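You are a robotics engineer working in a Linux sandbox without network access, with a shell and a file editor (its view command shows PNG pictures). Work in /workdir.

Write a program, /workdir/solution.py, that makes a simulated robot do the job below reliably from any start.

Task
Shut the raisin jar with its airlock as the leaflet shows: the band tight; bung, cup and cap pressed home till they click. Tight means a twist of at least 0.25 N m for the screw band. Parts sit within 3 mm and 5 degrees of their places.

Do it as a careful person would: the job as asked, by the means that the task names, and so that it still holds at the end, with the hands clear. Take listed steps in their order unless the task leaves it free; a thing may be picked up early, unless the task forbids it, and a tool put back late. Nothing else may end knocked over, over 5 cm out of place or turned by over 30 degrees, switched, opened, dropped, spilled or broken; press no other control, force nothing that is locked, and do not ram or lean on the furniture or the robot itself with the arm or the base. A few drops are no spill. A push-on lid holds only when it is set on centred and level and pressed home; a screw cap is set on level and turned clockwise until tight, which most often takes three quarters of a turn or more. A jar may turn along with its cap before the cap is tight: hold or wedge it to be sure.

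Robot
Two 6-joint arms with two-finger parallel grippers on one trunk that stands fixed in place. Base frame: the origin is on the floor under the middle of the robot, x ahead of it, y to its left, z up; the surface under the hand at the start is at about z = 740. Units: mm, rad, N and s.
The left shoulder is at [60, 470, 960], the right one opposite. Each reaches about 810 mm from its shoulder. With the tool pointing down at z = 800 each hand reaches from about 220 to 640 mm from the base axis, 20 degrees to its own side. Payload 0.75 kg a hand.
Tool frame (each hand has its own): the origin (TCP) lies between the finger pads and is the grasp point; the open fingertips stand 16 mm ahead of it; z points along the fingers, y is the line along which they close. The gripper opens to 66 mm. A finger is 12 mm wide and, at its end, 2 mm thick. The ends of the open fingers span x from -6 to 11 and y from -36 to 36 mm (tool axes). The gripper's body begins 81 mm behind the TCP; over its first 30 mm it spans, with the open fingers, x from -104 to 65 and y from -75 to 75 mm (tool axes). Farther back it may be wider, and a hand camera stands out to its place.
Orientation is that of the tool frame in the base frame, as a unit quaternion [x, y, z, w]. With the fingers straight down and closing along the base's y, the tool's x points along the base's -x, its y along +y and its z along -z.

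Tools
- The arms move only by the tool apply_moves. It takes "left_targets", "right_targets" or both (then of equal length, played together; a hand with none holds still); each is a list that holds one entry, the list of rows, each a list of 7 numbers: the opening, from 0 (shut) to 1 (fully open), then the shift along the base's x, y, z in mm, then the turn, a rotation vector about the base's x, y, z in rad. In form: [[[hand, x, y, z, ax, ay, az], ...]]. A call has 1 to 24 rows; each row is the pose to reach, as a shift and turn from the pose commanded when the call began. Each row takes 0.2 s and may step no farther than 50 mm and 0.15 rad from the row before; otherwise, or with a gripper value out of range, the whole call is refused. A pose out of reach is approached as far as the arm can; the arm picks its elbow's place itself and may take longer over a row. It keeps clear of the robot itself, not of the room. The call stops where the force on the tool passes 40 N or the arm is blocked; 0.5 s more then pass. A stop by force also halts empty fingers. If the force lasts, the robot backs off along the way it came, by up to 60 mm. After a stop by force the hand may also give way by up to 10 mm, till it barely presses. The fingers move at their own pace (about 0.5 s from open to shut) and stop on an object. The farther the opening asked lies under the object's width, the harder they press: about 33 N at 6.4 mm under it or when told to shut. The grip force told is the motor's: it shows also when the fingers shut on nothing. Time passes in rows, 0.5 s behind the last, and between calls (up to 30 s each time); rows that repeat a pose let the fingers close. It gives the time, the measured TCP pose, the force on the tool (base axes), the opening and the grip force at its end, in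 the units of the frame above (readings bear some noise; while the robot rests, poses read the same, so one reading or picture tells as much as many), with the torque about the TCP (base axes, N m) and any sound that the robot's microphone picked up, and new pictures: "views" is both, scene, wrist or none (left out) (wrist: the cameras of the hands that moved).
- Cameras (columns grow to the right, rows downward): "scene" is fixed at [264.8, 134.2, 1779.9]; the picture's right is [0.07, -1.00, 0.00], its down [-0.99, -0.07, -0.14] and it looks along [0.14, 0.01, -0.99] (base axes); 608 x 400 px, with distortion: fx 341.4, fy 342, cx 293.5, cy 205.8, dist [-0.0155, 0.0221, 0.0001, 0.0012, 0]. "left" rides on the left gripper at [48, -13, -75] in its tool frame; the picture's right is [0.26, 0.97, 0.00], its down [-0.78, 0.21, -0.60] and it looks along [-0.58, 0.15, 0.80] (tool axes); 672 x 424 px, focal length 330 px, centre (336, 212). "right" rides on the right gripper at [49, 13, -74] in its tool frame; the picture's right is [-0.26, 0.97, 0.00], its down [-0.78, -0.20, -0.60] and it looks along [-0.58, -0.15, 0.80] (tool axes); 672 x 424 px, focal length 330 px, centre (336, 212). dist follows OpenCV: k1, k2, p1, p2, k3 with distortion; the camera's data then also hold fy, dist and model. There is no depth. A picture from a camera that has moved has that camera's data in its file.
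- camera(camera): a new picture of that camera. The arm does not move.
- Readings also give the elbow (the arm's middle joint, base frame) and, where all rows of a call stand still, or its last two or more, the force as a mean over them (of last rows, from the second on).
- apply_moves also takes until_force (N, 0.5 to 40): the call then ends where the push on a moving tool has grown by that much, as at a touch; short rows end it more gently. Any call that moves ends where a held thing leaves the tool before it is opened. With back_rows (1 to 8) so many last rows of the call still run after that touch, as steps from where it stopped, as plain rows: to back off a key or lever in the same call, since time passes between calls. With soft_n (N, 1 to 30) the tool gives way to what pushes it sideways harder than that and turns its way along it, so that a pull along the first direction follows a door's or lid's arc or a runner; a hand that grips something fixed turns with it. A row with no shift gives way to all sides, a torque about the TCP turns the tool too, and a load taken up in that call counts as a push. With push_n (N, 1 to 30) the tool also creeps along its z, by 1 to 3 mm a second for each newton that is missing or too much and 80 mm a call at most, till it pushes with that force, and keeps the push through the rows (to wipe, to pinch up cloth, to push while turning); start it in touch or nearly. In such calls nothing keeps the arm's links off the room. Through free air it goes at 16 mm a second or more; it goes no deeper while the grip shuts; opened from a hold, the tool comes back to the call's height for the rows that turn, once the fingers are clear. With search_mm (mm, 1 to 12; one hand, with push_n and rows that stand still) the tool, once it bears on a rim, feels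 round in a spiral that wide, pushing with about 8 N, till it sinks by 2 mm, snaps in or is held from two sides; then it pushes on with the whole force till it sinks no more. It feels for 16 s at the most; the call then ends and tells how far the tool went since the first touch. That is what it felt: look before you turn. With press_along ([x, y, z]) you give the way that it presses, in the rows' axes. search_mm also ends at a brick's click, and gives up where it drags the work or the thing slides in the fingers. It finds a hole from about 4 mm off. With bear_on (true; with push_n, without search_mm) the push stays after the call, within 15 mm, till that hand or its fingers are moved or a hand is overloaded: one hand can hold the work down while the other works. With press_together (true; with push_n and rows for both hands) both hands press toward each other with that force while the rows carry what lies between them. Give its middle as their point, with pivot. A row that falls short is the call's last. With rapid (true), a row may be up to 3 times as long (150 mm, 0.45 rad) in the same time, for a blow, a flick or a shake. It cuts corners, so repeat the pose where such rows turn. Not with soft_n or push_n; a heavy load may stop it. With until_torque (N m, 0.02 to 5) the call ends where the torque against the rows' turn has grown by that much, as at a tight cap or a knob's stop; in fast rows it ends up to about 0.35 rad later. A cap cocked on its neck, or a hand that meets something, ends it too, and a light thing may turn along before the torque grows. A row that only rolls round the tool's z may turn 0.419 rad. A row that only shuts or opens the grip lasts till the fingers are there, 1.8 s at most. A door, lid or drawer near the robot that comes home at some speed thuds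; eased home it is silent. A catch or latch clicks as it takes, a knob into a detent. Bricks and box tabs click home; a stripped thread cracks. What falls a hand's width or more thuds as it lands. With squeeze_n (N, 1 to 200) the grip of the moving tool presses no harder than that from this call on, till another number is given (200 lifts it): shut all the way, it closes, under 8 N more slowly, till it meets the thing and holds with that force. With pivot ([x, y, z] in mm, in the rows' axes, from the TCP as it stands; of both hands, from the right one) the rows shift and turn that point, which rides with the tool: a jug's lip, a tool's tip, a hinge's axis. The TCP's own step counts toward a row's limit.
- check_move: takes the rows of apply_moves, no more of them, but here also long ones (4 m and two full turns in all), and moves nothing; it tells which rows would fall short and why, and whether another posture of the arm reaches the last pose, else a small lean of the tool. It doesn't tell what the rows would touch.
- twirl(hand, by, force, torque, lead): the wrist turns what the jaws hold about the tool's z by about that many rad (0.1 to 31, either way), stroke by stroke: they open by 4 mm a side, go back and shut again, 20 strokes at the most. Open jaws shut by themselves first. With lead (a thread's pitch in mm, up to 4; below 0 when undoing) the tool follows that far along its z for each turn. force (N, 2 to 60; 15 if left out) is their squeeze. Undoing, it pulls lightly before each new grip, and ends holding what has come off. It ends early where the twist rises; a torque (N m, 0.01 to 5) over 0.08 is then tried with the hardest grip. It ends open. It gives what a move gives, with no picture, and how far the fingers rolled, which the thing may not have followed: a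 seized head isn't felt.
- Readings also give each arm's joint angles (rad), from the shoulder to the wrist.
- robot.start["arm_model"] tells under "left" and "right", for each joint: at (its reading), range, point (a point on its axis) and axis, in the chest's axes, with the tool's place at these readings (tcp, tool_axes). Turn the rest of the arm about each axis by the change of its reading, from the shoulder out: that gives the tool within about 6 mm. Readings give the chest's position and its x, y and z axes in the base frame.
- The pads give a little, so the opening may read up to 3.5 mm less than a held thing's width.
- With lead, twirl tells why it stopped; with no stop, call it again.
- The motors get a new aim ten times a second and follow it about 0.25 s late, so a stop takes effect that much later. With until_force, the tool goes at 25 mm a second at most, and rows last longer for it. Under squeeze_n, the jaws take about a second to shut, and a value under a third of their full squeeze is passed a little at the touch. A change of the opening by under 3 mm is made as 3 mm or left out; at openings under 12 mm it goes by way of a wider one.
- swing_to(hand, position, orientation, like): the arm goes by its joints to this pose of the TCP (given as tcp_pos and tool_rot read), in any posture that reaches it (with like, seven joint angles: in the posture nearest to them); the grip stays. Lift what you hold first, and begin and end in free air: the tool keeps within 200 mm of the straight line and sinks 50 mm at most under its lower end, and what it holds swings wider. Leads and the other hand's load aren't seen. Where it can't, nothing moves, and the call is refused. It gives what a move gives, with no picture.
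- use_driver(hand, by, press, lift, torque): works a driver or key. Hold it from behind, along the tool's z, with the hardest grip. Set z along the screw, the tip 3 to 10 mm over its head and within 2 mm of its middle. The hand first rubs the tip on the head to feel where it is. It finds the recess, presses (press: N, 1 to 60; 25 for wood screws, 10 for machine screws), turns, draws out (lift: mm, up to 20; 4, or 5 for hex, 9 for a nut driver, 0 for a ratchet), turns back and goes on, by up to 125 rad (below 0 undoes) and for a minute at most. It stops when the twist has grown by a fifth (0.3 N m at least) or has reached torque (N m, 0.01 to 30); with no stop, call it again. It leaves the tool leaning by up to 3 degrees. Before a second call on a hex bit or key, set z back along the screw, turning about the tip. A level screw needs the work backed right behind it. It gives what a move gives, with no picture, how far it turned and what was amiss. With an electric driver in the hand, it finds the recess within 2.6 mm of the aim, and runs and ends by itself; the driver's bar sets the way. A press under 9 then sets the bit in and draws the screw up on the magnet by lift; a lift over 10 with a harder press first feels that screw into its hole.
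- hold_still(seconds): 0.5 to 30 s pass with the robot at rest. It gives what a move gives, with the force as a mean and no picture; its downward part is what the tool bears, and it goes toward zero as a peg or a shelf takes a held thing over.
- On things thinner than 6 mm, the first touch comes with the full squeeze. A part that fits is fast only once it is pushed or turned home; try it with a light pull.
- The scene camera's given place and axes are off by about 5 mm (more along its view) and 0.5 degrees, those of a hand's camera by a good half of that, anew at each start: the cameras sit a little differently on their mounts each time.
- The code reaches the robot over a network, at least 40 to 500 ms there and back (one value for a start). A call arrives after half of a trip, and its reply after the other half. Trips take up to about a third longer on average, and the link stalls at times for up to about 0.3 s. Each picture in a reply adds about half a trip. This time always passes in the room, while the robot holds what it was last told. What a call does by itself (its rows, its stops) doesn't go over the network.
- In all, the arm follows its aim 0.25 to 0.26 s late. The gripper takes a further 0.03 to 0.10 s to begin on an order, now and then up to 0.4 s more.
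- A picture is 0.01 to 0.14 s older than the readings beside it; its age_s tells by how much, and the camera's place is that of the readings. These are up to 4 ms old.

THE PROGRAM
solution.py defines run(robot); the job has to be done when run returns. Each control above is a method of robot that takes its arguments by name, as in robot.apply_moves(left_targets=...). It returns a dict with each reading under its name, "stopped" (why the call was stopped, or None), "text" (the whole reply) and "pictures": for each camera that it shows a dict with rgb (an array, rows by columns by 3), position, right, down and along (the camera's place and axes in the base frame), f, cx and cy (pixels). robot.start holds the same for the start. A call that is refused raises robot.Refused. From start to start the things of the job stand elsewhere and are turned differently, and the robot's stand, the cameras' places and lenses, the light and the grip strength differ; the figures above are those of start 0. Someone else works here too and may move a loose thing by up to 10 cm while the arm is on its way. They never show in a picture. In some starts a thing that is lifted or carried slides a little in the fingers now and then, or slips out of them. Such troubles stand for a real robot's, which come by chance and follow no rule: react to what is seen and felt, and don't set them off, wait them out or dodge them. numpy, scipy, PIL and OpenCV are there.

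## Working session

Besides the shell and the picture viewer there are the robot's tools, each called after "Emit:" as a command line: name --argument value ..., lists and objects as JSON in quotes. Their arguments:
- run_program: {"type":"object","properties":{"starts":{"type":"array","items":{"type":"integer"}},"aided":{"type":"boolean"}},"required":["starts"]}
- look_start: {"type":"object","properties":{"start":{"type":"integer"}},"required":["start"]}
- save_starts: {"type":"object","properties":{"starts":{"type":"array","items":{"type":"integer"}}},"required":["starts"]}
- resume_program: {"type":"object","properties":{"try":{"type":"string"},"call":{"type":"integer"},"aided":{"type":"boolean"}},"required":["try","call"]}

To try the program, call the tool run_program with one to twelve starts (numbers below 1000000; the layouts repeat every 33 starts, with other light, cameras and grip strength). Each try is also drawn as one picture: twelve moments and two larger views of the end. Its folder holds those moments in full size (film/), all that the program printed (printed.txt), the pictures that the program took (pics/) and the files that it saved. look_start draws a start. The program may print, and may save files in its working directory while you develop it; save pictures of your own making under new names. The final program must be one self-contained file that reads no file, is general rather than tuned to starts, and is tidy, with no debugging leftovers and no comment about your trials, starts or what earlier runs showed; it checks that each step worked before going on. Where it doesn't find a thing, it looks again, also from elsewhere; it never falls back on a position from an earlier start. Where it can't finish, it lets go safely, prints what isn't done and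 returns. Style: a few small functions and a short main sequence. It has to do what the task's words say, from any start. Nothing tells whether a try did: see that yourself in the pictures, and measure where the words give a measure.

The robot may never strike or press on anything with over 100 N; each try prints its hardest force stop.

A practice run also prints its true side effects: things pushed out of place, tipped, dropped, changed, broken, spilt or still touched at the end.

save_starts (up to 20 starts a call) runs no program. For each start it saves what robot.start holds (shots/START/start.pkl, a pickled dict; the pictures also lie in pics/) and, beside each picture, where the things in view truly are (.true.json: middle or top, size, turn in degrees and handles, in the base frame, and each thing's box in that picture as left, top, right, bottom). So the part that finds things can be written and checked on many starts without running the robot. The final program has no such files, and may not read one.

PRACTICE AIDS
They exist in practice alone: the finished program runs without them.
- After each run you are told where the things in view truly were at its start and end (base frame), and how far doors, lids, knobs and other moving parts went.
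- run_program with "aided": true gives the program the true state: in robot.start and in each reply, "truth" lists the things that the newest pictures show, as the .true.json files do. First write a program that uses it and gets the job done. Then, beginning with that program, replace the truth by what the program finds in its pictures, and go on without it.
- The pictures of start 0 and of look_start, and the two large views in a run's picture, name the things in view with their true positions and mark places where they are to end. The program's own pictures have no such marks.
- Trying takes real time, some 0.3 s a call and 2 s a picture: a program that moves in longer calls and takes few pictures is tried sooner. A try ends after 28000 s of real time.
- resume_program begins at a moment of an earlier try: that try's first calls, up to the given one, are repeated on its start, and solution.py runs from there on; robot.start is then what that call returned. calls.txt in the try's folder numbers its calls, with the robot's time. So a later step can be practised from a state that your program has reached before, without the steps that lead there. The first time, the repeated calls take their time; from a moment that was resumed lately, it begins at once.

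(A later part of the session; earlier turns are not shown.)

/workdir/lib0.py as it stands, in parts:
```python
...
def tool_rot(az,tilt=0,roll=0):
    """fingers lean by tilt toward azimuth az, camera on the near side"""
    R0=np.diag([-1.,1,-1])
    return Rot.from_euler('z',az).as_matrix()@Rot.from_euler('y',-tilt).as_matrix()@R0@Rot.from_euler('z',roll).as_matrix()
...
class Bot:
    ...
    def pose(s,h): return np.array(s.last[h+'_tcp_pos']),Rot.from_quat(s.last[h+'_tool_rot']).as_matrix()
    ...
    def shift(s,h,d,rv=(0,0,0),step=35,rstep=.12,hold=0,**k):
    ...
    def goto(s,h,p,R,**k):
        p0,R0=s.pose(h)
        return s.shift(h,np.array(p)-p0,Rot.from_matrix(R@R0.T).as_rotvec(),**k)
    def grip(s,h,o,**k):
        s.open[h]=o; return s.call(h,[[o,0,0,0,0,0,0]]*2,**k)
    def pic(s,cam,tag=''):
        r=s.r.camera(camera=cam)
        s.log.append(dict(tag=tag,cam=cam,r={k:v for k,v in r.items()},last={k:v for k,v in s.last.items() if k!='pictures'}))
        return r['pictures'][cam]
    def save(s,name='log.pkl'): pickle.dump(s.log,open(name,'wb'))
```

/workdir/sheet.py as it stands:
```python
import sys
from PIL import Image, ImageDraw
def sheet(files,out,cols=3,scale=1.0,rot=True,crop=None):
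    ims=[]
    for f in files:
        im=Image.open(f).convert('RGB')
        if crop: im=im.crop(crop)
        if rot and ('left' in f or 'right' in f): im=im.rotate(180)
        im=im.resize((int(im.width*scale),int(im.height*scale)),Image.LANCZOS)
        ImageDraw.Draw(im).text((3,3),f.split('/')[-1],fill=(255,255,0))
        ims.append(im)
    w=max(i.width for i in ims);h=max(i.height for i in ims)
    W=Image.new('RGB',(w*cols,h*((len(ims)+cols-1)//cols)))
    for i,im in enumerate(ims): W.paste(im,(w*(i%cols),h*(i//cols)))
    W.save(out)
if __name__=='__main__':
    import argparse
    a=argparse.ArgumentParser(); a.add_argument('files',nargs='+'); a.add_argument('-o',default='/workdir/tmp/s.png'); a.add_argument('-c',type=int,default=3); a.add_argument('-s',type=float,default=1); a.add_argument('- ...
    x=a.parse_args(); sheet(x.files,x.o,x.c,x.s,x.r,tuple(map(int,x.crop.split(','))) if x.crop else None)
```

View /workdir/tmp/s.png

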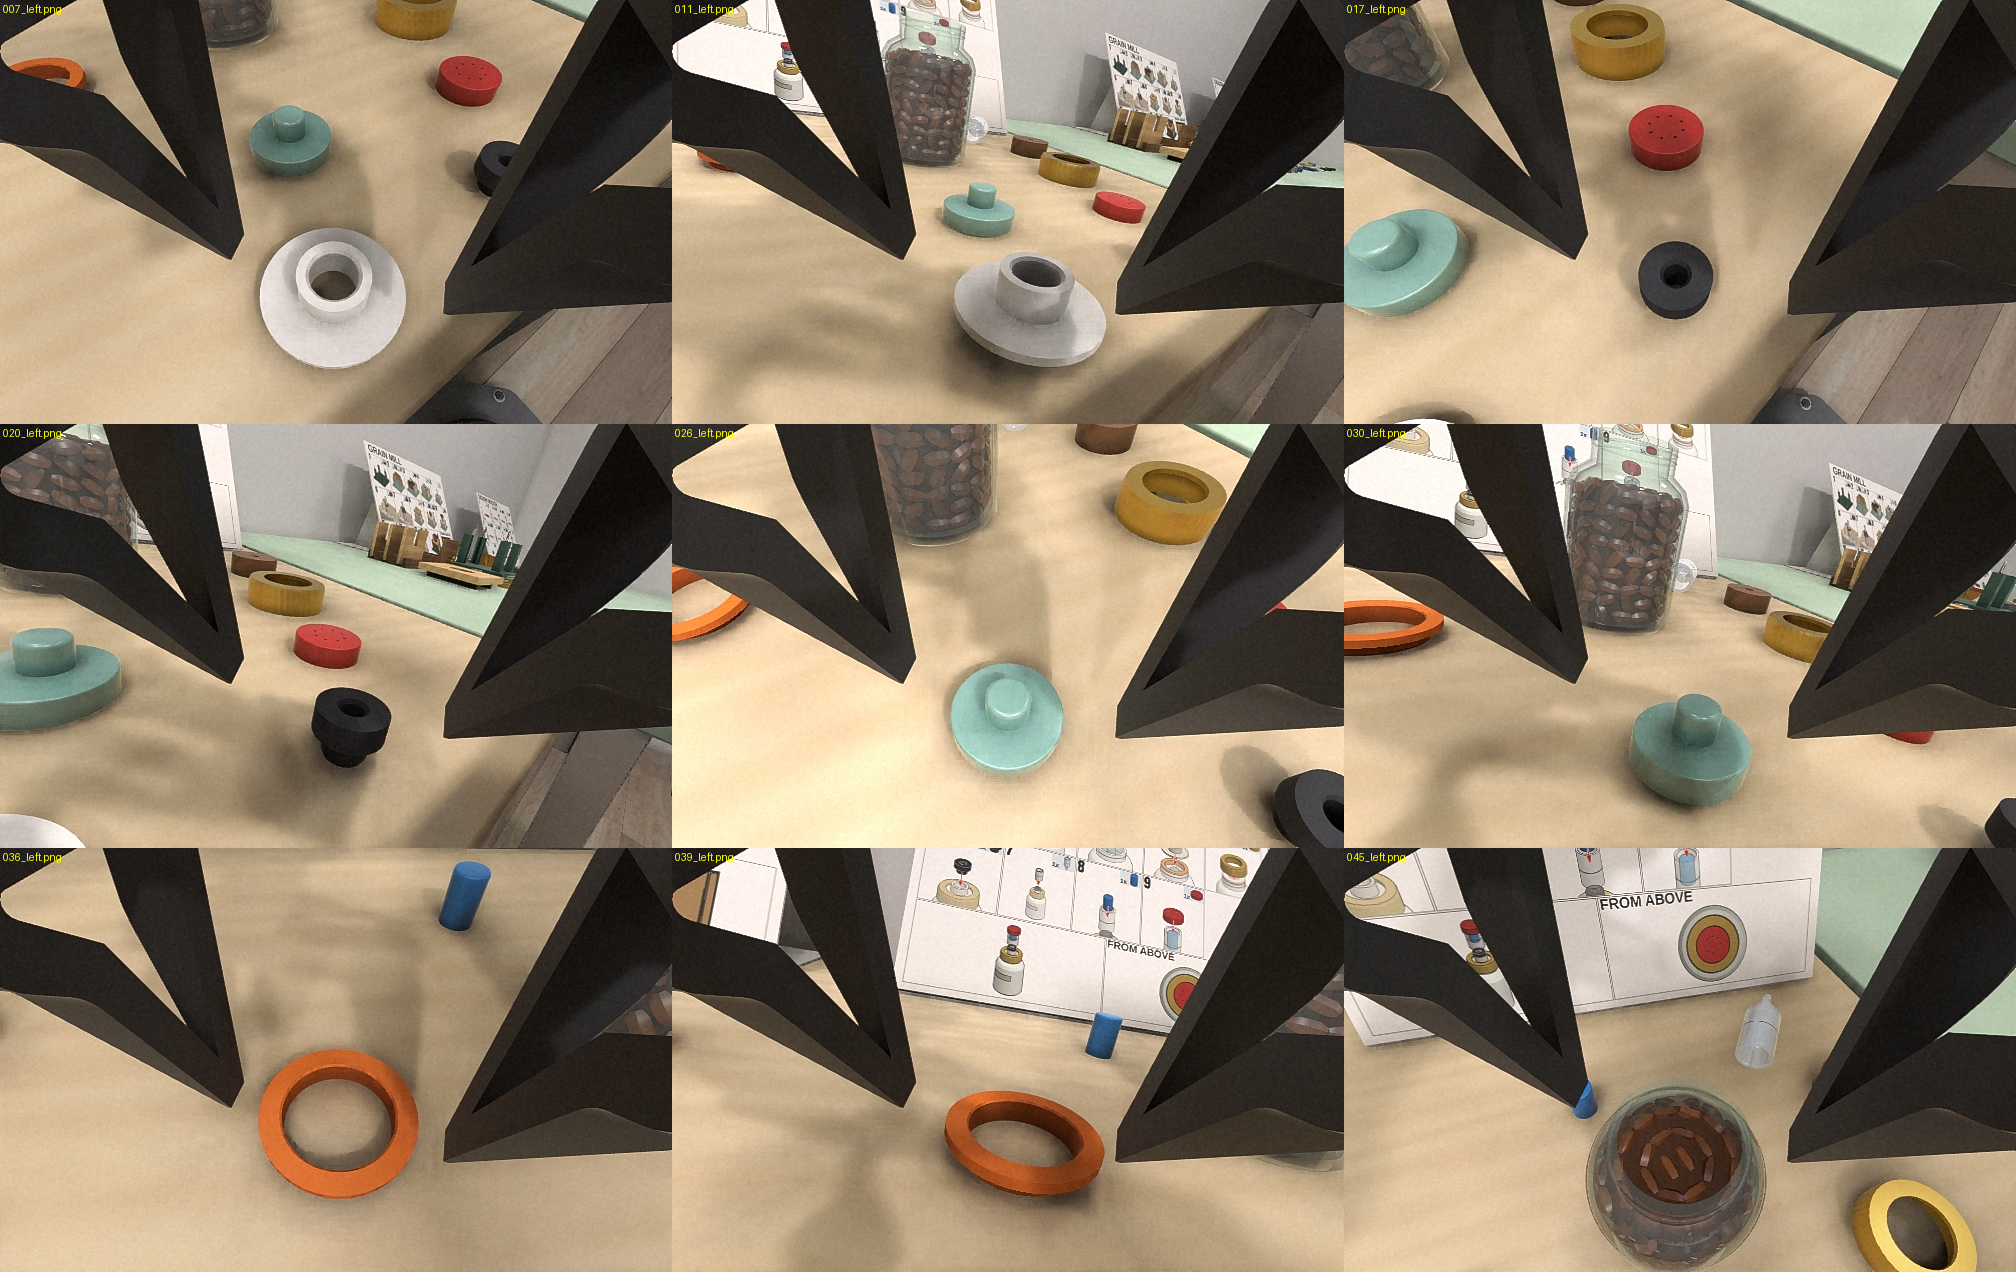

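View /workdir/tmp/s2.png

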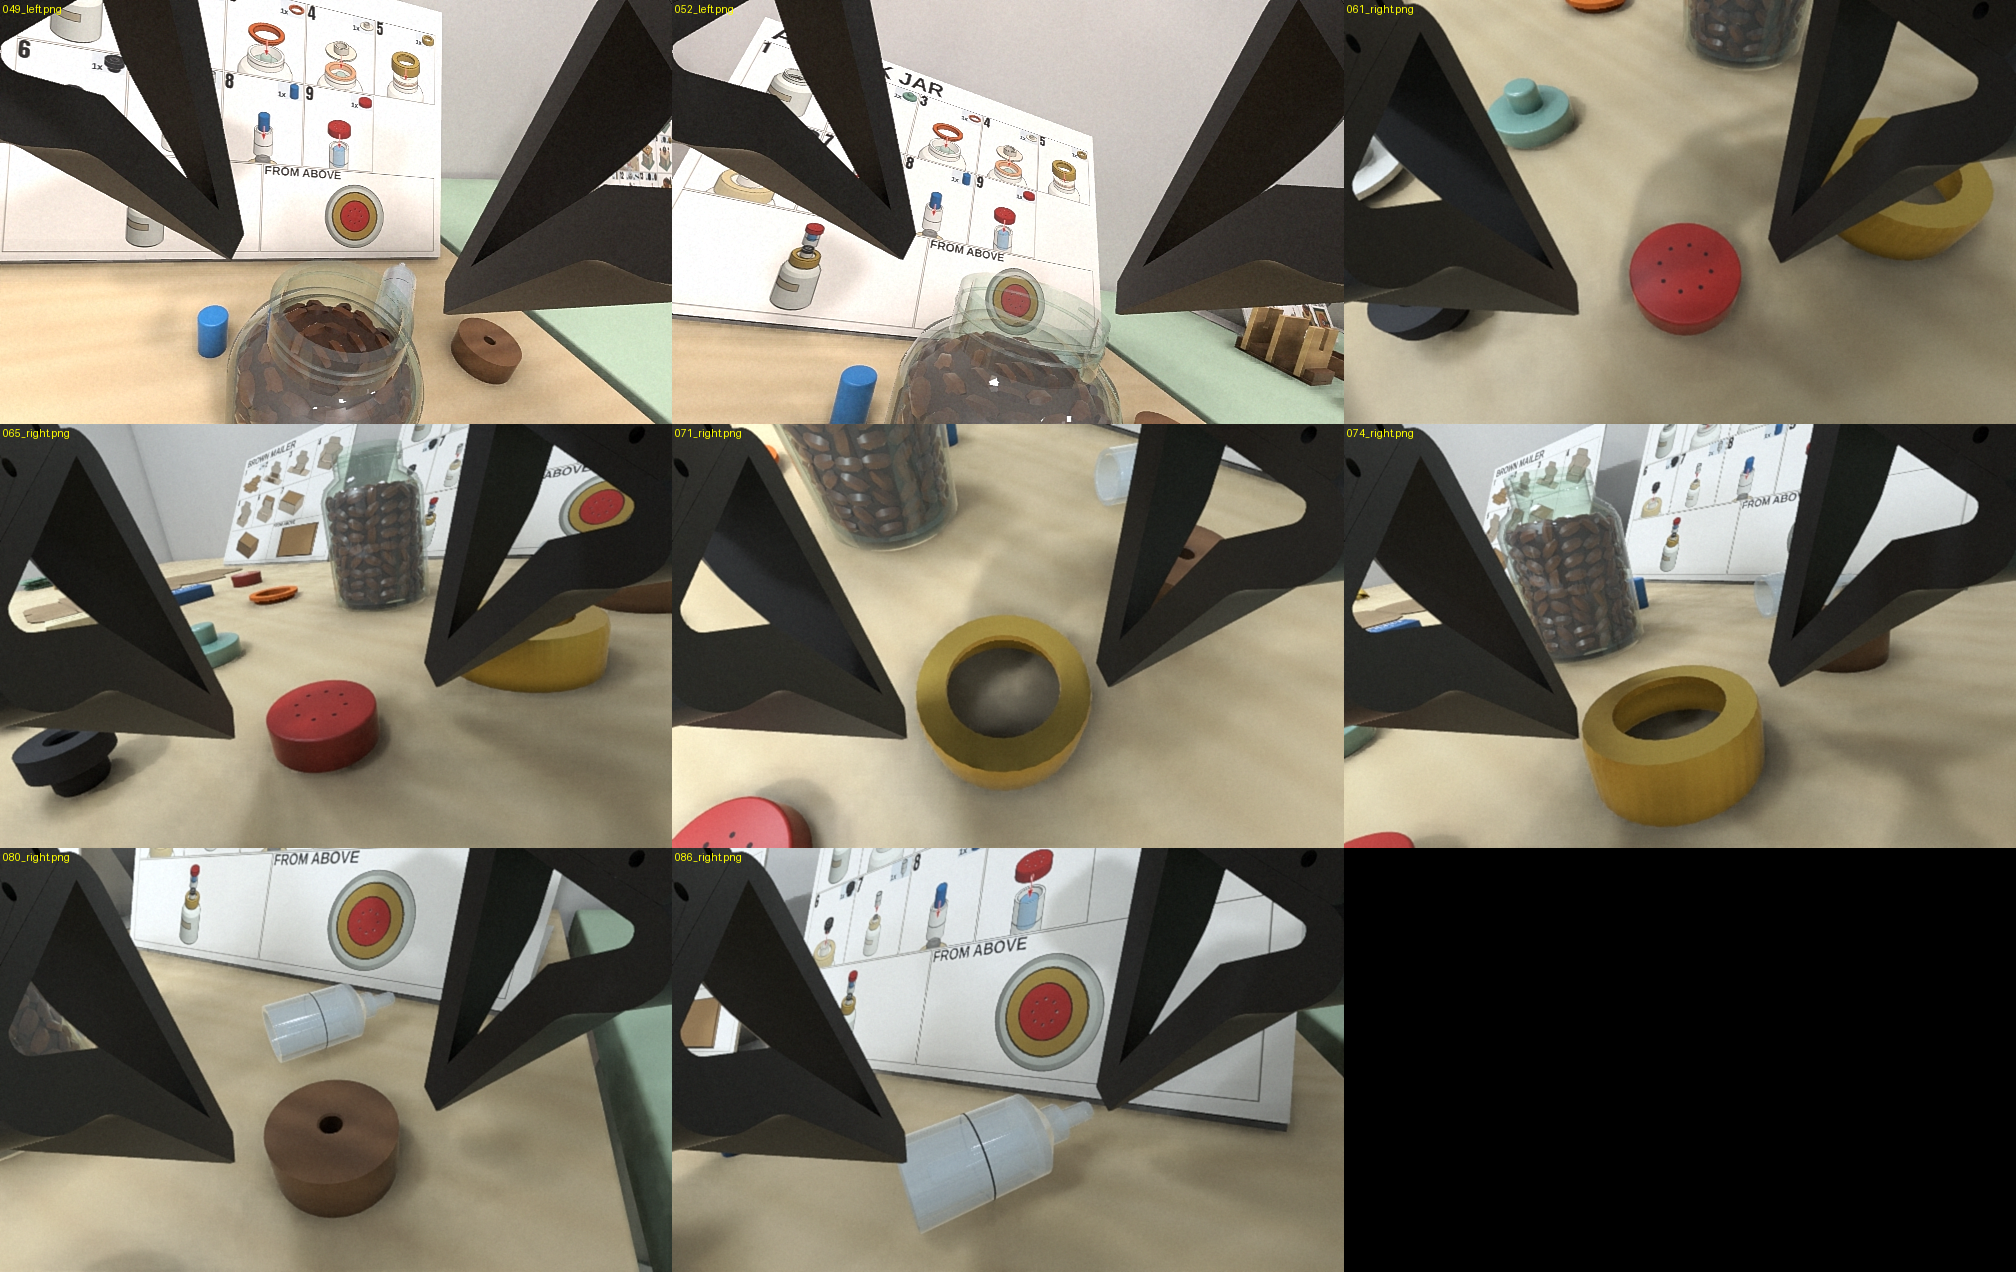

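```bash
cd /workdir; python3 -c "
from PIL import Image
P='runs/005_start0/pics/'
W=Image.new('RGB',(1800,1200))
for i,(f,box) in enumerate([('045_left',(230,224,430,424)),('049_left',(215,214,425,424)),('030_left',(180,0,390,210)),('086_right',(220,200,440,420)),('020_left',(290,240,410,360)),('011_left',(270,220,450,400))]):
    W.paste(Image.open(P+f+'.png').rotate(180).crop(box).resize((600,600),Image.BICUBIC),(600*(i%3),600*(i//3)))
W.save('tmp/s.png')
W=Image.new('RGB',(1800,800))
for s in range(12):
    W.paste(Image.open(f'shots/{s}/pics/000_left.png').crop((186,60,486,260)),(300*(s%6),200*(s//6)))
    W.paste(Image.open(f'shots/{s}/pics/000_right.png').crop((186,60,486,260)),(300*(s%6),400+200*(s//6)))
W.save('tmp/s2.png')
"
```

```text
(no output)
```

View /workdir/tmp/s.png

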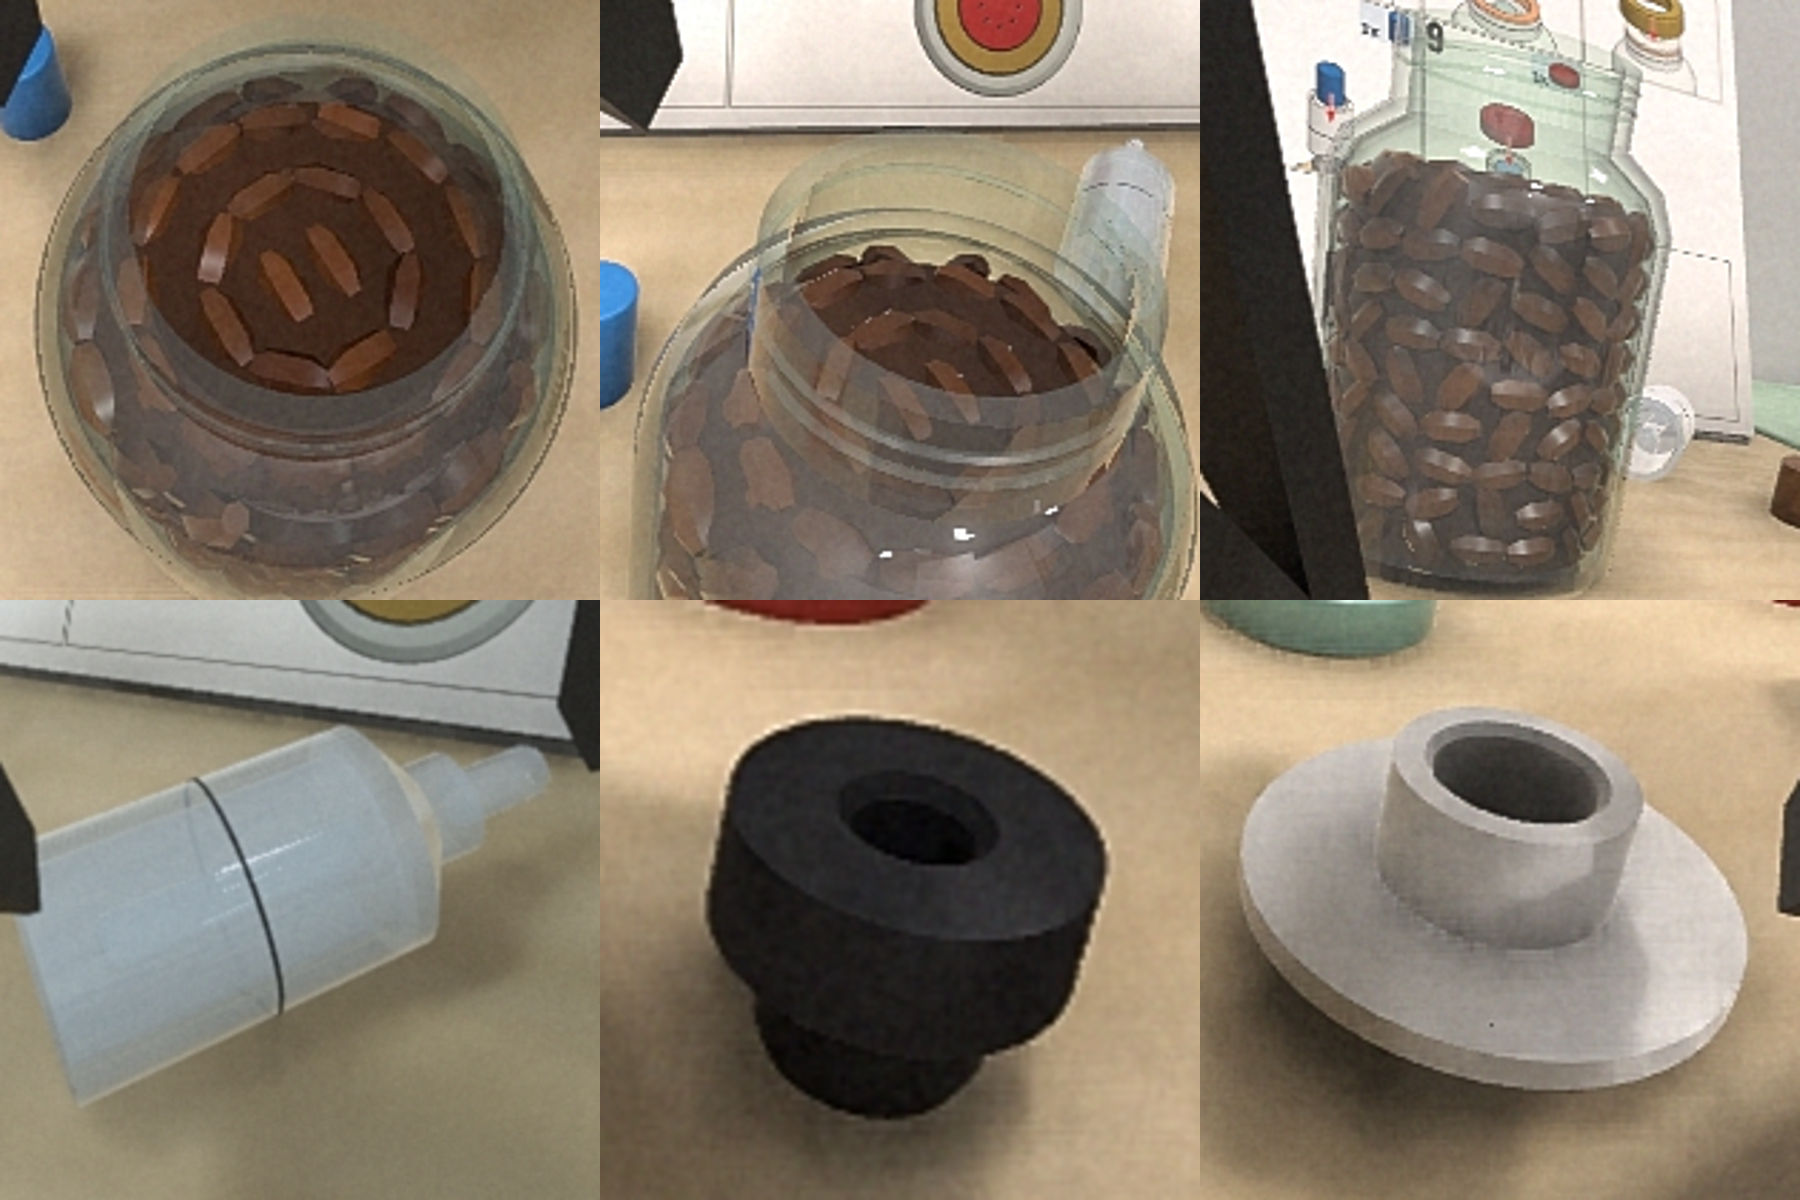

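View /workdir/tmp/s2.png

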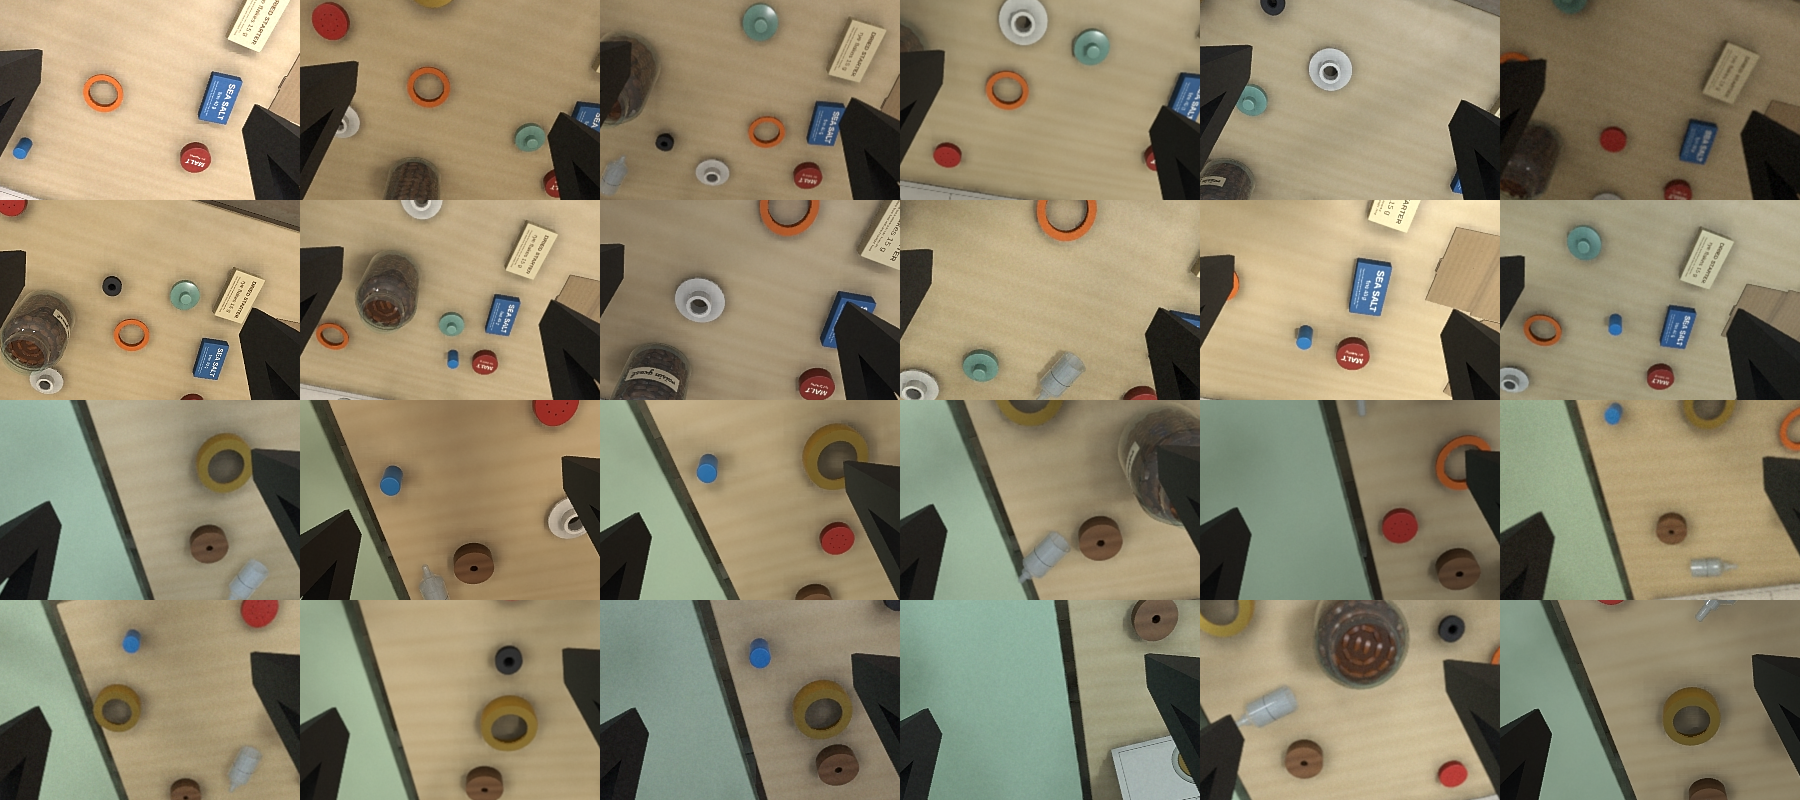

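```bash
cd /workdir; cat > ex3.py <<'EOF'
def run(robot):
    b=Bot(robot)
    b.goto('right',[300,-330,900],tool_rot(0.3,-0.3))
    b.goto('left',[330,560,900],tool_rot(0.3,-0.2))
    for h in ('left','right'):
        for o in (1,.75,.5,.25,0):
            r=b.grip(h,o); b.shift(h,[0,0,0],hold=2)
            print(h,o,b.last[h+'_gripper_width'],b.last[h+'_grip_force'])
            b.pic(h,'finger')
        b.grip(h,1)
    h='left'
    b.goto(h,[330,140,900],tool_rot(-.8))
    b.goto(h,[300,140,800],tool_rot(-.8))
    b.pic(h,'settle')
    p0,R0=b.pose(h); cum=np.zeros(3)
    u=np.array([np.cos(-.8),np.sin(-.8),0]); v=np.array([-u[1],u[0],0]); w=np.array([0,0,1.])
    for nm,a in (('rad',u),('tan',v),('z',w)):
        for d in (2,2,2,2,2,-2,-2,-2,-2,-2,-2,-2,-2,2,2,2):
            r=b.shift(h,a*d); cum+=a*d
            p,R=b.pose(h)
            print(nm,'cmd',np.round([cum@u,cum@v,cum@w],1),'got',np.round([(p-p0)@u,(p-p0)@v,(p-p0)@w],1),np.degrees(Rot.from_matrix(R@R0.T).as_rotvec()).round(2),r[h+'_force'],r[h+'_joint angles'])
    b.save()
EOF
cat lib0.py ex3.py > solution.py
```

```text
(no output)
```

Emit:
run_program --starts '[0]' --aided true

```text
start 0: the program ran to its end; ended at 84 s after 85 calls; force stops 0; side effects: none; picture: runs/006_start0/film.png
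truly, at the start (base frame, mm): raisin jar middle [509.0, 94.0, 799.0], turned 101.0 degrees; stoneware weight middle [362.0, 124.0, 752.0], turned -160.0 degrees; jar seal middle [485.0, 224.0, 745.0], turned 19.0 degrees; lid disc middle [282.0, 154.0, 750.0], turned -154.0 degrees; airlock bell middle [602.0, 130.0, 755.0], turned 21.0 degrees; screw band middle [438.0, -36.0, 750.0], turned -87.0 degrees; bored bung middle [283.0, 54.0, 749.0], turned -125.0 degrees; airlock cup middle [618.0, -35.0, 756.0], turned -40.0 degrees; vent cap middle [349.0, 0.0, 746.0], turned 78.0 degrees; airlock block middle [540.0, -70.0, 750.0], turned -90.0 degrees; dried starter pack middle [335.0, 375.0, 748.0], turned -4.0 degrees; salt pack middle [445.0, 375.0, 748.0], turned 5.0 degrees; malt tin middle [545.0, 380.0, 748.0], turned -90.0 degrees; brown mailer right inner wall middle [401.0, 479.0, 741.0], turned to -0.0 degrees (shut 90.0, open 0.0); brown mailer right wall top middle [401.0, 512.0, 741.0], turned to -0.0 degrees (shut 90.0, open 0.0)
truly, at the end (base frame, mm): raisin jar middle [509.0, 94.0, 799.0], turned 101.0 degrees; stoneware weight middle [363.0, 67.0, 752.0], turned -158.0 degrees; jar seal middle [485.0, 224.0, 745.0], turned 19.0 degrees; lid disc middle [282.0, 154.0, 750.0], turned -154.0 degrees; airlock bell middle [602.0, 130.0, 755.0], turned 21.0 degrees; screw band middle [438.0, -36.0, 750.0], turned -87.0 degrees; bored bung middle [283.0, 54.0, 749.0], turned -125.0 degrees; airlock cup middle [618.0, -35.0, 756.0], turned -40.0 degrees; vent cap middle [349.0, 0.0, 746.0], turned 78.0 degrees; dried starter pack middle [335.0, 375.0, 748.0], turned -4.0 degrees; salt pack middle [445.0, 375.0, 748.0], turned 5.0 degrees;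 mill deck middle [490.0, -493.0, 758.0], turned -90.0 degrees; airlock block middle [540.0, -70.0, 750.0], turned -90.0 degrees; malt tin middle [545.0, 380.0, 748.0], turned -90.0 degrees; brown mailer right inner wall middle [401.0, 479.0, 741.0], turned to -0.0 degrees (shut 90.0, open 0.0); notched side panel middle [614.0, -502.0, 783.0], turned -90.0 degrees
truly, parts that move: brown mailer right inner wall turns from 90 (shut) to 0 (open) degrees: -0 at the start, -0 to -0 on the way, -0 at the end; brown mailer right wall top turns from 90 (shut) to 0 (open) degrees: -0 at the start, -0 to -0 on the way, -0 at the end; brown mailer right front ear turns from 90 (shut) to 0 (open) degrees: -0 at the start, -0 to -0 on the way, -0 at the end; brown mailer right outer wall turns from 90 (shut) to 0 (open) degrees: -0 at the start, -0 to -0 on the way, -0 at the end; brown mailer front wall turns from 90 (shut) to 0 (open) degrees: 0 at the start, 0 to 0 on the way, 0 at the end; brown mailer right back ear turns from 90 (shut) to 0 (open) degrees: 0 at the start, 0 to 0 on the way, 0 at the end
861, -0.009, 0.831, 0.141]
tan cmd [ 0. -6.  0.] got [-5.5 -3.2 -6. ] [0.65 0.35 0.  ] [-1.7, 4.3, 0.5] [0.949, 0.454, 0.0, 1.859, -0.009, 0.833, 0.147]
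tan cmd [ 0. -4.  0.] got [-5.3 -3.6 -5.9] [0.6  0.24 0.05] [-1.4, 3.1, -0.4] [0.951, 0.454, 0.0, 1.859, -0.009, 0.833, 0.148]
tan cmd [ 0. -2.  0.] got [-5.2 -3.6 -5.8] [0.6  0.24 0.05] [-1.5, 2.0, 1.1] [0.951, 0.454, 0.0, 1.859, -0.009, 0.831, 0.148]
tan cmd [0. 0. 0.] got [-4.8 -0.9 -5.8] [0.6  0.24 0.05] [-1.7, 0.3, -0.5] [0.944, 0.454, 0.0, 1.859, -0.009, 0.831, 0.143]
z cmd [0. 0. 2.] got [-5.4 -0.8 -5.7] [0.65 0.35 0.  ] [0.2, -1.3, -2.1] [0.944, 0.454, 0.0, 1.859, -0.009, 0.834, 0.143]
z cmd [0. 0. 4.] got [-5.9 -0.8 -6. ] [0.95 0.47 0.  ] [-1.4, 0.1, -2.3] [0.944, 0.454, 0.0, 1.859, -0.009, 0.838, 0.143]
z cmd [0. 0. 6.] got [-7.  -0.6 -5.8] [1.14 0.63 0.  ] [-1.3, -0.1, -3.5] [0.944, 0.452, 0.0, 1.859, -0.009, 0.843, 0.141]
z cmd [0. 0. 8.] got [-7.8 -0.5 -5.1] [1.34 0.8  0.05] [0.0, -0.7, -4.2] [0.944, 0.452, 0.0, 1.857, -0.009, 0.848, 0.141]
z cmd [ 0.  0. 10.] got [-7.9 -0.4 -3.5] [1.34 0.8  0.05] [0.6, -1.2, -4.7] [0.944, 0.447, 0.0, 1.857, -0.009, 0.853, 0.141]
z cmd [0. 0. 8.] got [-7.6 -0.4 -3.2] [1.34 0.8  0.05] [-0.1, -1.4, -2.2] [0.944, 0.447, 0.0, 1.857, -0.009, 0.853, 0.141]
z cmd [0. 0. 6.] got [-6.4 -0.7 -3. ] [1.1  0.53 0.05] [-0.6, -0.5, -0.9] [0.944, 0.447, 0.0, 1.857, -0.01, 0.848, 0.141]
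z cmd [0. 0. 4.] got [-5.4 -0.7 -2.9] [0.9  0.36 0.  ] [-0.2, 0.6, -0.9] [0.944, 0.447, 0.0, 1.857, -0.01, 0.845, 0.141]
z cmd [0. 0. 2.] got [-4.2 -0.8 -2.9] [0.6  0.24 0.  ] [-0.6, -0.8, 1.1] [0.944, 0.447, 0.0, 1.857, -0.01, 0.838, 0.141]
z cmd [0. 0. 0.] got [-3.4 -0.9 -3. ] [ 0.36 -0.03  0.05] [-2.3, 1.4, 2.7] [0.944, 0.447, 0.0, 1.857, -0.01, 0.834, 0.141]
z cmd [ 0.  0. -2.] got [-3.  -1.2 -4.2] [0.26 0.02 0.  ] [-0.2, 1.3, 2.3] [0.942, 0.45, 0.0, 1.857, -0.01, 0.829, 0.141]
z cmd [ 0.  0. -4.] got [-2.2 -1.  -6.1] [ 0.11 -0.05  0.  ] [-0.2, 1.1, 2.7] [0.942, 0.456, 0.0, 1.857, -0.01, 0.82, 0.141]
z cmd [ 0.  0. -6.] got [-1.6 -0.8 -7.7] [ 0.06 -0.15  0.  ] [-0.5, 0.0, 2.1] [0.942, 0.459, 0.0, 1.857, -0.01, 0.815, 0.141]
z cmd [ 0.  0. -4.] got [-2.5 -1.  -7.9] [ 0.36 -0.03  0.  ] [-0.1, 0.9, 0.6] [0.942, 0.459, 0.0, 1.857, -0.01, 0.819, 0.141]
z cmd [ 0.  0. -2.] got [-3.2 -1.  -7.9] [0.41 0.08 0.  ] [-1.3, -0.6, -0.8] [0.942, 0.459, 0.0, 1.857, -0.01, 0.822, 0.141]
z cmd [0. 0. 0.] got [-4.4 -0.5 -8.1] [0.75 0.3  0.05] [-0.3, -0.9, -2.0] [0.942, 0.459, 0.0, 1.857, -0.01, 0.829, 0.141]
```

```bash
cd /workdir; head -36 runs/006_start0/printed.txt | cut -c1-150; python3 sheet.py -c 3 -s 1 $(ls runs/006_start0/pics/*left.png | grep -v 000_)
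```

```text
left 1 65.9 0.0
left 0.75 50.0 0.0
left 0.5 33.0 0.0
left 0.25 16.0 0.0
left 0 0.0 26.0
right 1 65.9 0.1
right 0.75 50.0 0.1
right 0.5 33.0 0.1
right 0.25 16.0 0.1
right 0 0.0 25.8
rad cmd [ 2. -0.  0.] got [-0.9  0.5 -3.5] [ 0.26  0.02 -0.1 ] [-1.1, 4.2, 1.5] [0.939, 0.452, 0.0, 1.85, -0.009, 0.833, 0.134]
rad cmd [ 4. -0.  0.] got [-1.1  0.6 -5.3] [ 0.56  0.14 -0.1 ] [-2.2, 5.3, 0.6] [0.939, 0.459, 0.0, 1.847, -0.009, 0.836, 0.134]
rad cmd [ 6. -0.  0.] got [ 0.6  0.4 -5.5] [ 0.56  0.14 -0.1 ] [-3.7, 6.1, 1.6] [0.939, 0.463, 0.0, 1.838, -0.009, 0.84, 0.134]
rad cmd [ 8. -0.  0.] got [ 3.2 -0.  -4.1] [ 0.45  0.18 -0.1 ] [-4.3, 5.2, 0.7] [0.939, 0.464, 0.0, 1.827, -0.009, 0.846, 0.134]
rad cmd [10. -0.  0.] got [ 5.  -0.3 -4.1] [ 0.45  0.18 -0.1 ] [-3.3, 5.8, 0.8] [0.939, 0.469, 0.0, 1.819, -0.009, 0.85, 0.134]
rad cmd [ 8. -0.  0.] got [ 5.3 -0.3 -4.1] [ 0.35  0.23 -0.1 ] [0.2, 0.9, 1.2] [0.939, 0.469, 0.0, 1.819, -0.009, 0.85, 0.134]
rad cmd [ 6. -0.  0.] got [ 3.9 -0.2 -4.9] [ 0.45  0.18 -0.1 ] [2.9, -3.1, -0.8] [0.939, 0.469, 0.0, 1.822, -0.009, 0.846, 0.134]
rad cmd [4. 0. 0.] got [ 2.1 -0.  -6.5] [ 0.6   0.24 -0.1 ] [3.3, -4.8, -0.9] [0.939, 0.469, 0.0, 1.829, -0.009, 0.841, 0.134]
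rad cmd [ 2. -0.  0.] got [-0.8  0.3 -8.7] [ 0.8   0.41 -0.1 ] [4.1, -5.3, -2.0] [0.939, 0.469, 0.0, 1.84, -0.009, 0.836, 0.134]
rad cmd [0. 0. 0.] got [ -4.5   0.9 -10.4] [ 0.99  0.57 -0.1 ] [4.8, -5.6, -4.1] [0.939, 0.466, 0.0, 1.854, -0.009, 0.829, 0.134]
rad cmd [-2. -0.  0.] got [ -6.2   1.2 -10.1] [ 0.99  0.57 -0.1 ] [5.3, -5.9, -4.7] [0.939, 0.463, 0.0, 1.861, -0.009, 0.827, 0.134]
rad cmd [-4.  0.  0.] got [-8.2  1.2 -9.8] [0.99 0.57 0.  ] [3.8, -5.8, -3.6] [0.941, 0.456, 0.0, 1.871, -0.009, 0.824, 0.136]
rad cmd [-6.  0.  0.] got [ -9.8   1.1 -10.4] [ 0.99  0.57 -0.1 ] [5.2, -6.1, -3.1] [0.941, 0.454, 0.0, 1.878, -0.009, 0.819, 0.136]
rad cmd [-4.  0.  0.] got [ -9.9   0.8 -10.3] [0.89 0.62 0.  ] [2.0, -1.2, -3.4] [0.941, 0.454, 0.0, 1.878, -0.009, 0.819, 0.138]
rad cmd [-2. -0.  0.] got [-11.1   1.3 -10.2] [1.29 0.69 0.  ] [-1.3, 1.4, -3.4] [0.941, 0.454, 0.0, 1.878, -0.009, 0.826, 0.138]
rad cmd [0. 0. 0.] got [-8.2  0.7 -8.1] [0.99 0.57 0.  ] [-0.9, 3.0, -1.8] [0.941, 0.454, 0.0, 1.869, -0.009, 0.829, 0.138]
tan cmd [0. 2. 0.] got [-7.7  0.7 -7.7] [0.84 0.51 0.  ] [-2.5, 1.2, -1.0] [0.941, 0.454, 0.0, 1.868, -0.009, 0.829, 0.138]
tan cmd [0. 4. 0.] got [-7.4  2.  -7.8] [0.84 0.51 0.  ] [-1.1, 1.8, -0.8] [0.937, 0.452, 0.0, 1.868, -0.009, 0.829, 0.134]
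tan cmd [0. 6. 0.] got [-6.6  4.  -7.7] [0.8  0.41 0.  ] [-0.8, -0.3, -0.3] [0.932, 0.452, 0.0, 1.866, -0.009, 0.827, 0.129]
tan cmd [0. 8. 0.] got [-6.2  6.  -7.5] [0.8  0.41 0.  ] [0.2, 0.5, -1.0] [0.927, 0.452, 0.0, 1.866, -0.009, 0.827, 0.124]
tan cmd [ 0. 10.  0.] got [-5.6  9.  -7.5] [0.75 0.3  0.  ] [0.2, -0.8, -1.2] [0.92, 0.452, 0.0, 1.866, -0.009, 0.827, 0.119]
tan cmd [0. 8. 0.] got [-5.4  9.  -7.4] [0.75 0.3  0.  ] [-1.0, 0.4, 0.9] [0.92, 0.452, 0.0, 1.866, -0.009, 0.826, 0.119]
tan cmd [0. 6. 0.] got [-5.3  9.  -7.4] [0.65 0.35 0.  ] [1.5, -0.2, -0.1] [0.92, 0.452, 0.0, 1.866, -0.009, 0.826, 0.119]
tan cmd [0. 4. 0.] got [-5.6  6.3 -7.6] [ 0.65  0.35 -0.1 ] [-0.9, 1.2, 0.7] [0.927, 0.452, 0.0, 1.866, -0.009, 0.826, 0.122]
tan cmd [0. 2. 0.] got [-6.2  3.1 -7.2] [ 0.8   0.41 -0.1 ] [-1.5, 3.7, -0.9] [0.935, 0.452, 0.0, 1.866, -0.009, 0.829, 0.129]
tan cmd [0. 0. 0.] got [-6.   1.5 -6.8] [ 0.8   0.41 -0.1 ] [-3.0, 4.9, -0.3] [0.939, 0.452, 0.0, 1.864, -0.009, 0.829, 0.134]
```

View /workdir/tmp/s.png

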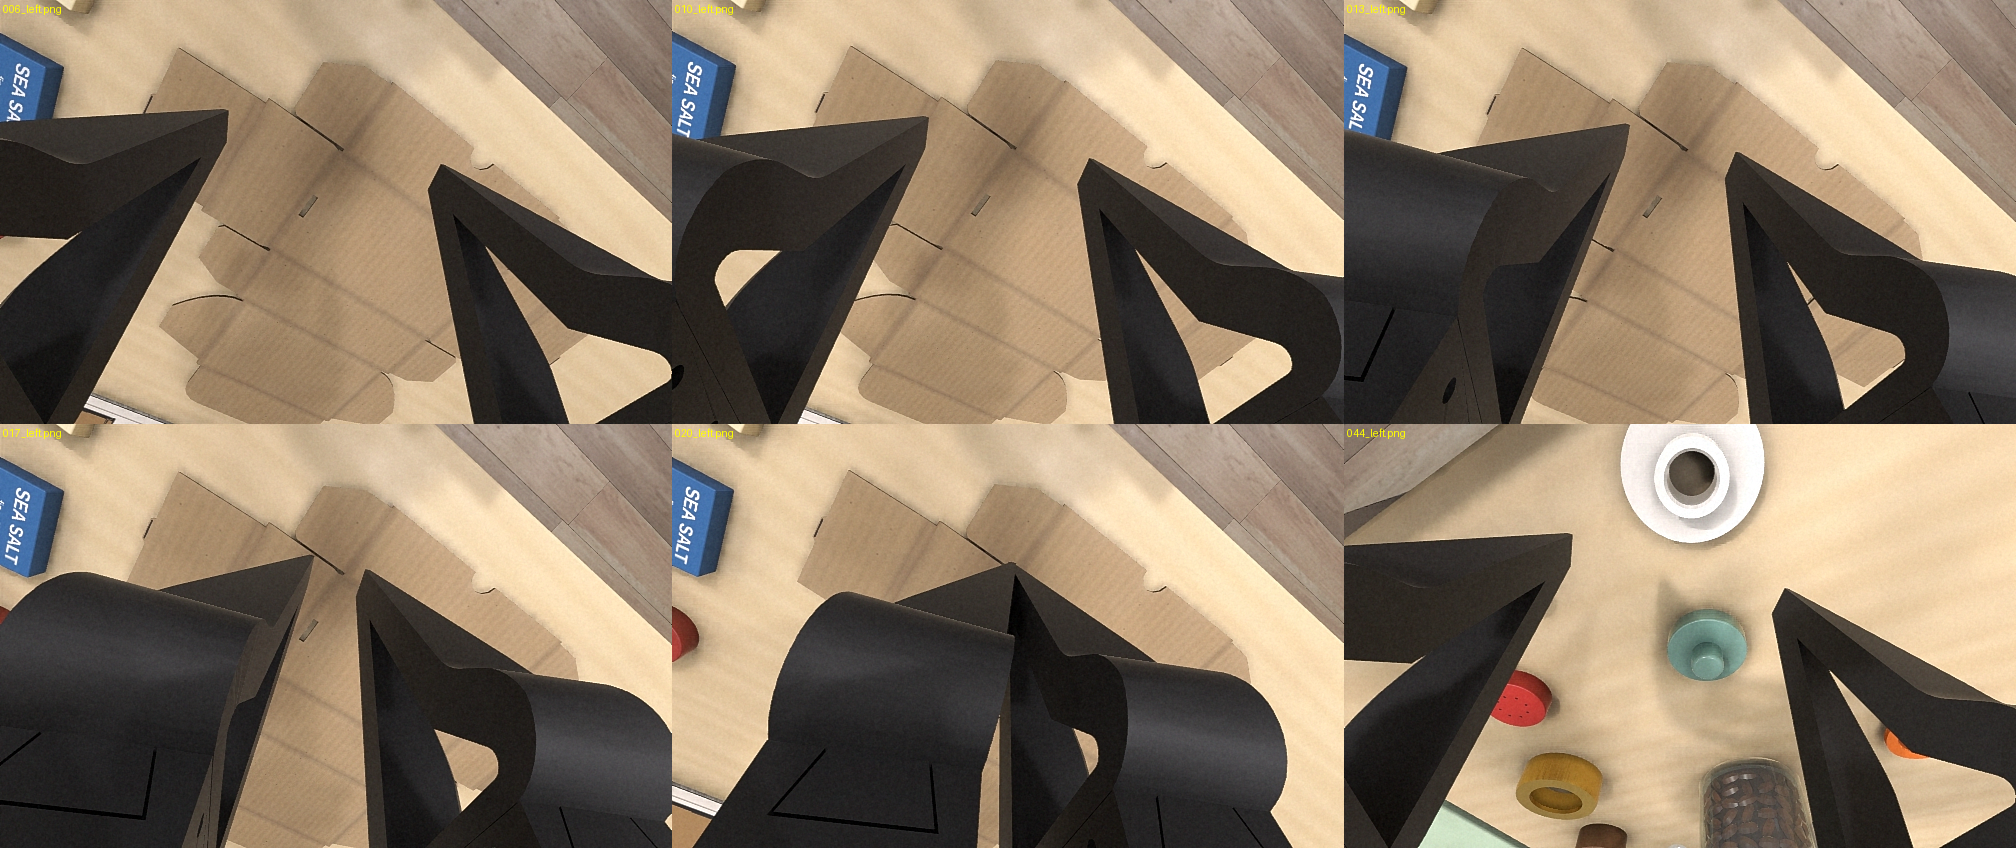

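```bash
cd /workdir
cat > fing.py <<'EOF'
import numpy as np, cv2, pickle
from scipy.spatial.transform import Rotation as Rot
from scipy.optimize import least_squares
def mount(r,pic,h):
    R=Rot.from_quat(r[h+'_tool_rot']).as_matrix(); p=np.array(r[h+'_tcp_pos'])
    return R.T@(pic['position']-p), np.array([pic['right'],pic['down'],pic['along']])@R
M={'left':[], 'right':[]}; S=[]
for s in range(36):
    d=pickle.load(open(f'shots/{s}/start.pkl','rb'))
    for h in M:
        M[h].append(mount(d,d['pictures'][h],h)); S.append((h,d['pictures'][h]['rgb'],66.,(s,h)))
MM={}
for h in M:
    c=np.array([m[0] for m in M[h]]); R=np.array([m[1] for m in M[h]])
    MM[h]=(c.mean(0),Rot.from_matrix(R).mean().as_matrix())
    if __name__=='__main__': print(h,c.mean(0),c.std(0),MM[h][1].round(4),R.std(0).max())
L=pickle.load(open('runs/006_start0/log.pkl','rb'))
for e in L:
    if e['tag']=='finger' and e['last'][e['cam']+'_gripper_width']>10: S.append((e['cam'],e['r']['pictures'][e['cam']]['rgb'],e['last'][e['cam']+'_gripper_width'],(0,e['cam'])))
EOF
python3 fing.py; python3 -c "
from PIL import Image
im=Image.open('runs/006_start0/pics/006_left.png').point(lambda v:min(255,int((v/255)**.55*255)))
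W=Image.new('RGB',(1600,800)); W.paste(im.crop((160,80,260,180)).resize((800,800),Image.BICUBIC),(0,0)); W.paste(im.crop((400,140,500,240)).resize((800,800),Image.BICUBIC),(800,0)); W.save('tmp/s.png')"
```

```text
left [ 48.34757325 -12.90004689 -74.43191346] [0.56120583 0.31694505 0.35703064] [[ 2.563e-01  9.666e-01  3.000e-04]
 [-7.756e-01  2.059e-01 -5.967e-01]
 [-5.768e-01  1.527e-01  8.025e-01]] 0.0009908469735303274
right [ 48.25214286  12.66123482 -75.40924017] [0.40347168 0.42761233 0.2278595 ] [[-2.566e-01  9.665e-01 -2.000e-04]
 [-7.754e-01 -2.060e-01 -5.969e-01]
 [-5.769e-01 -1.530e-01  8.023e-01]] 0.0009808688351152677
```

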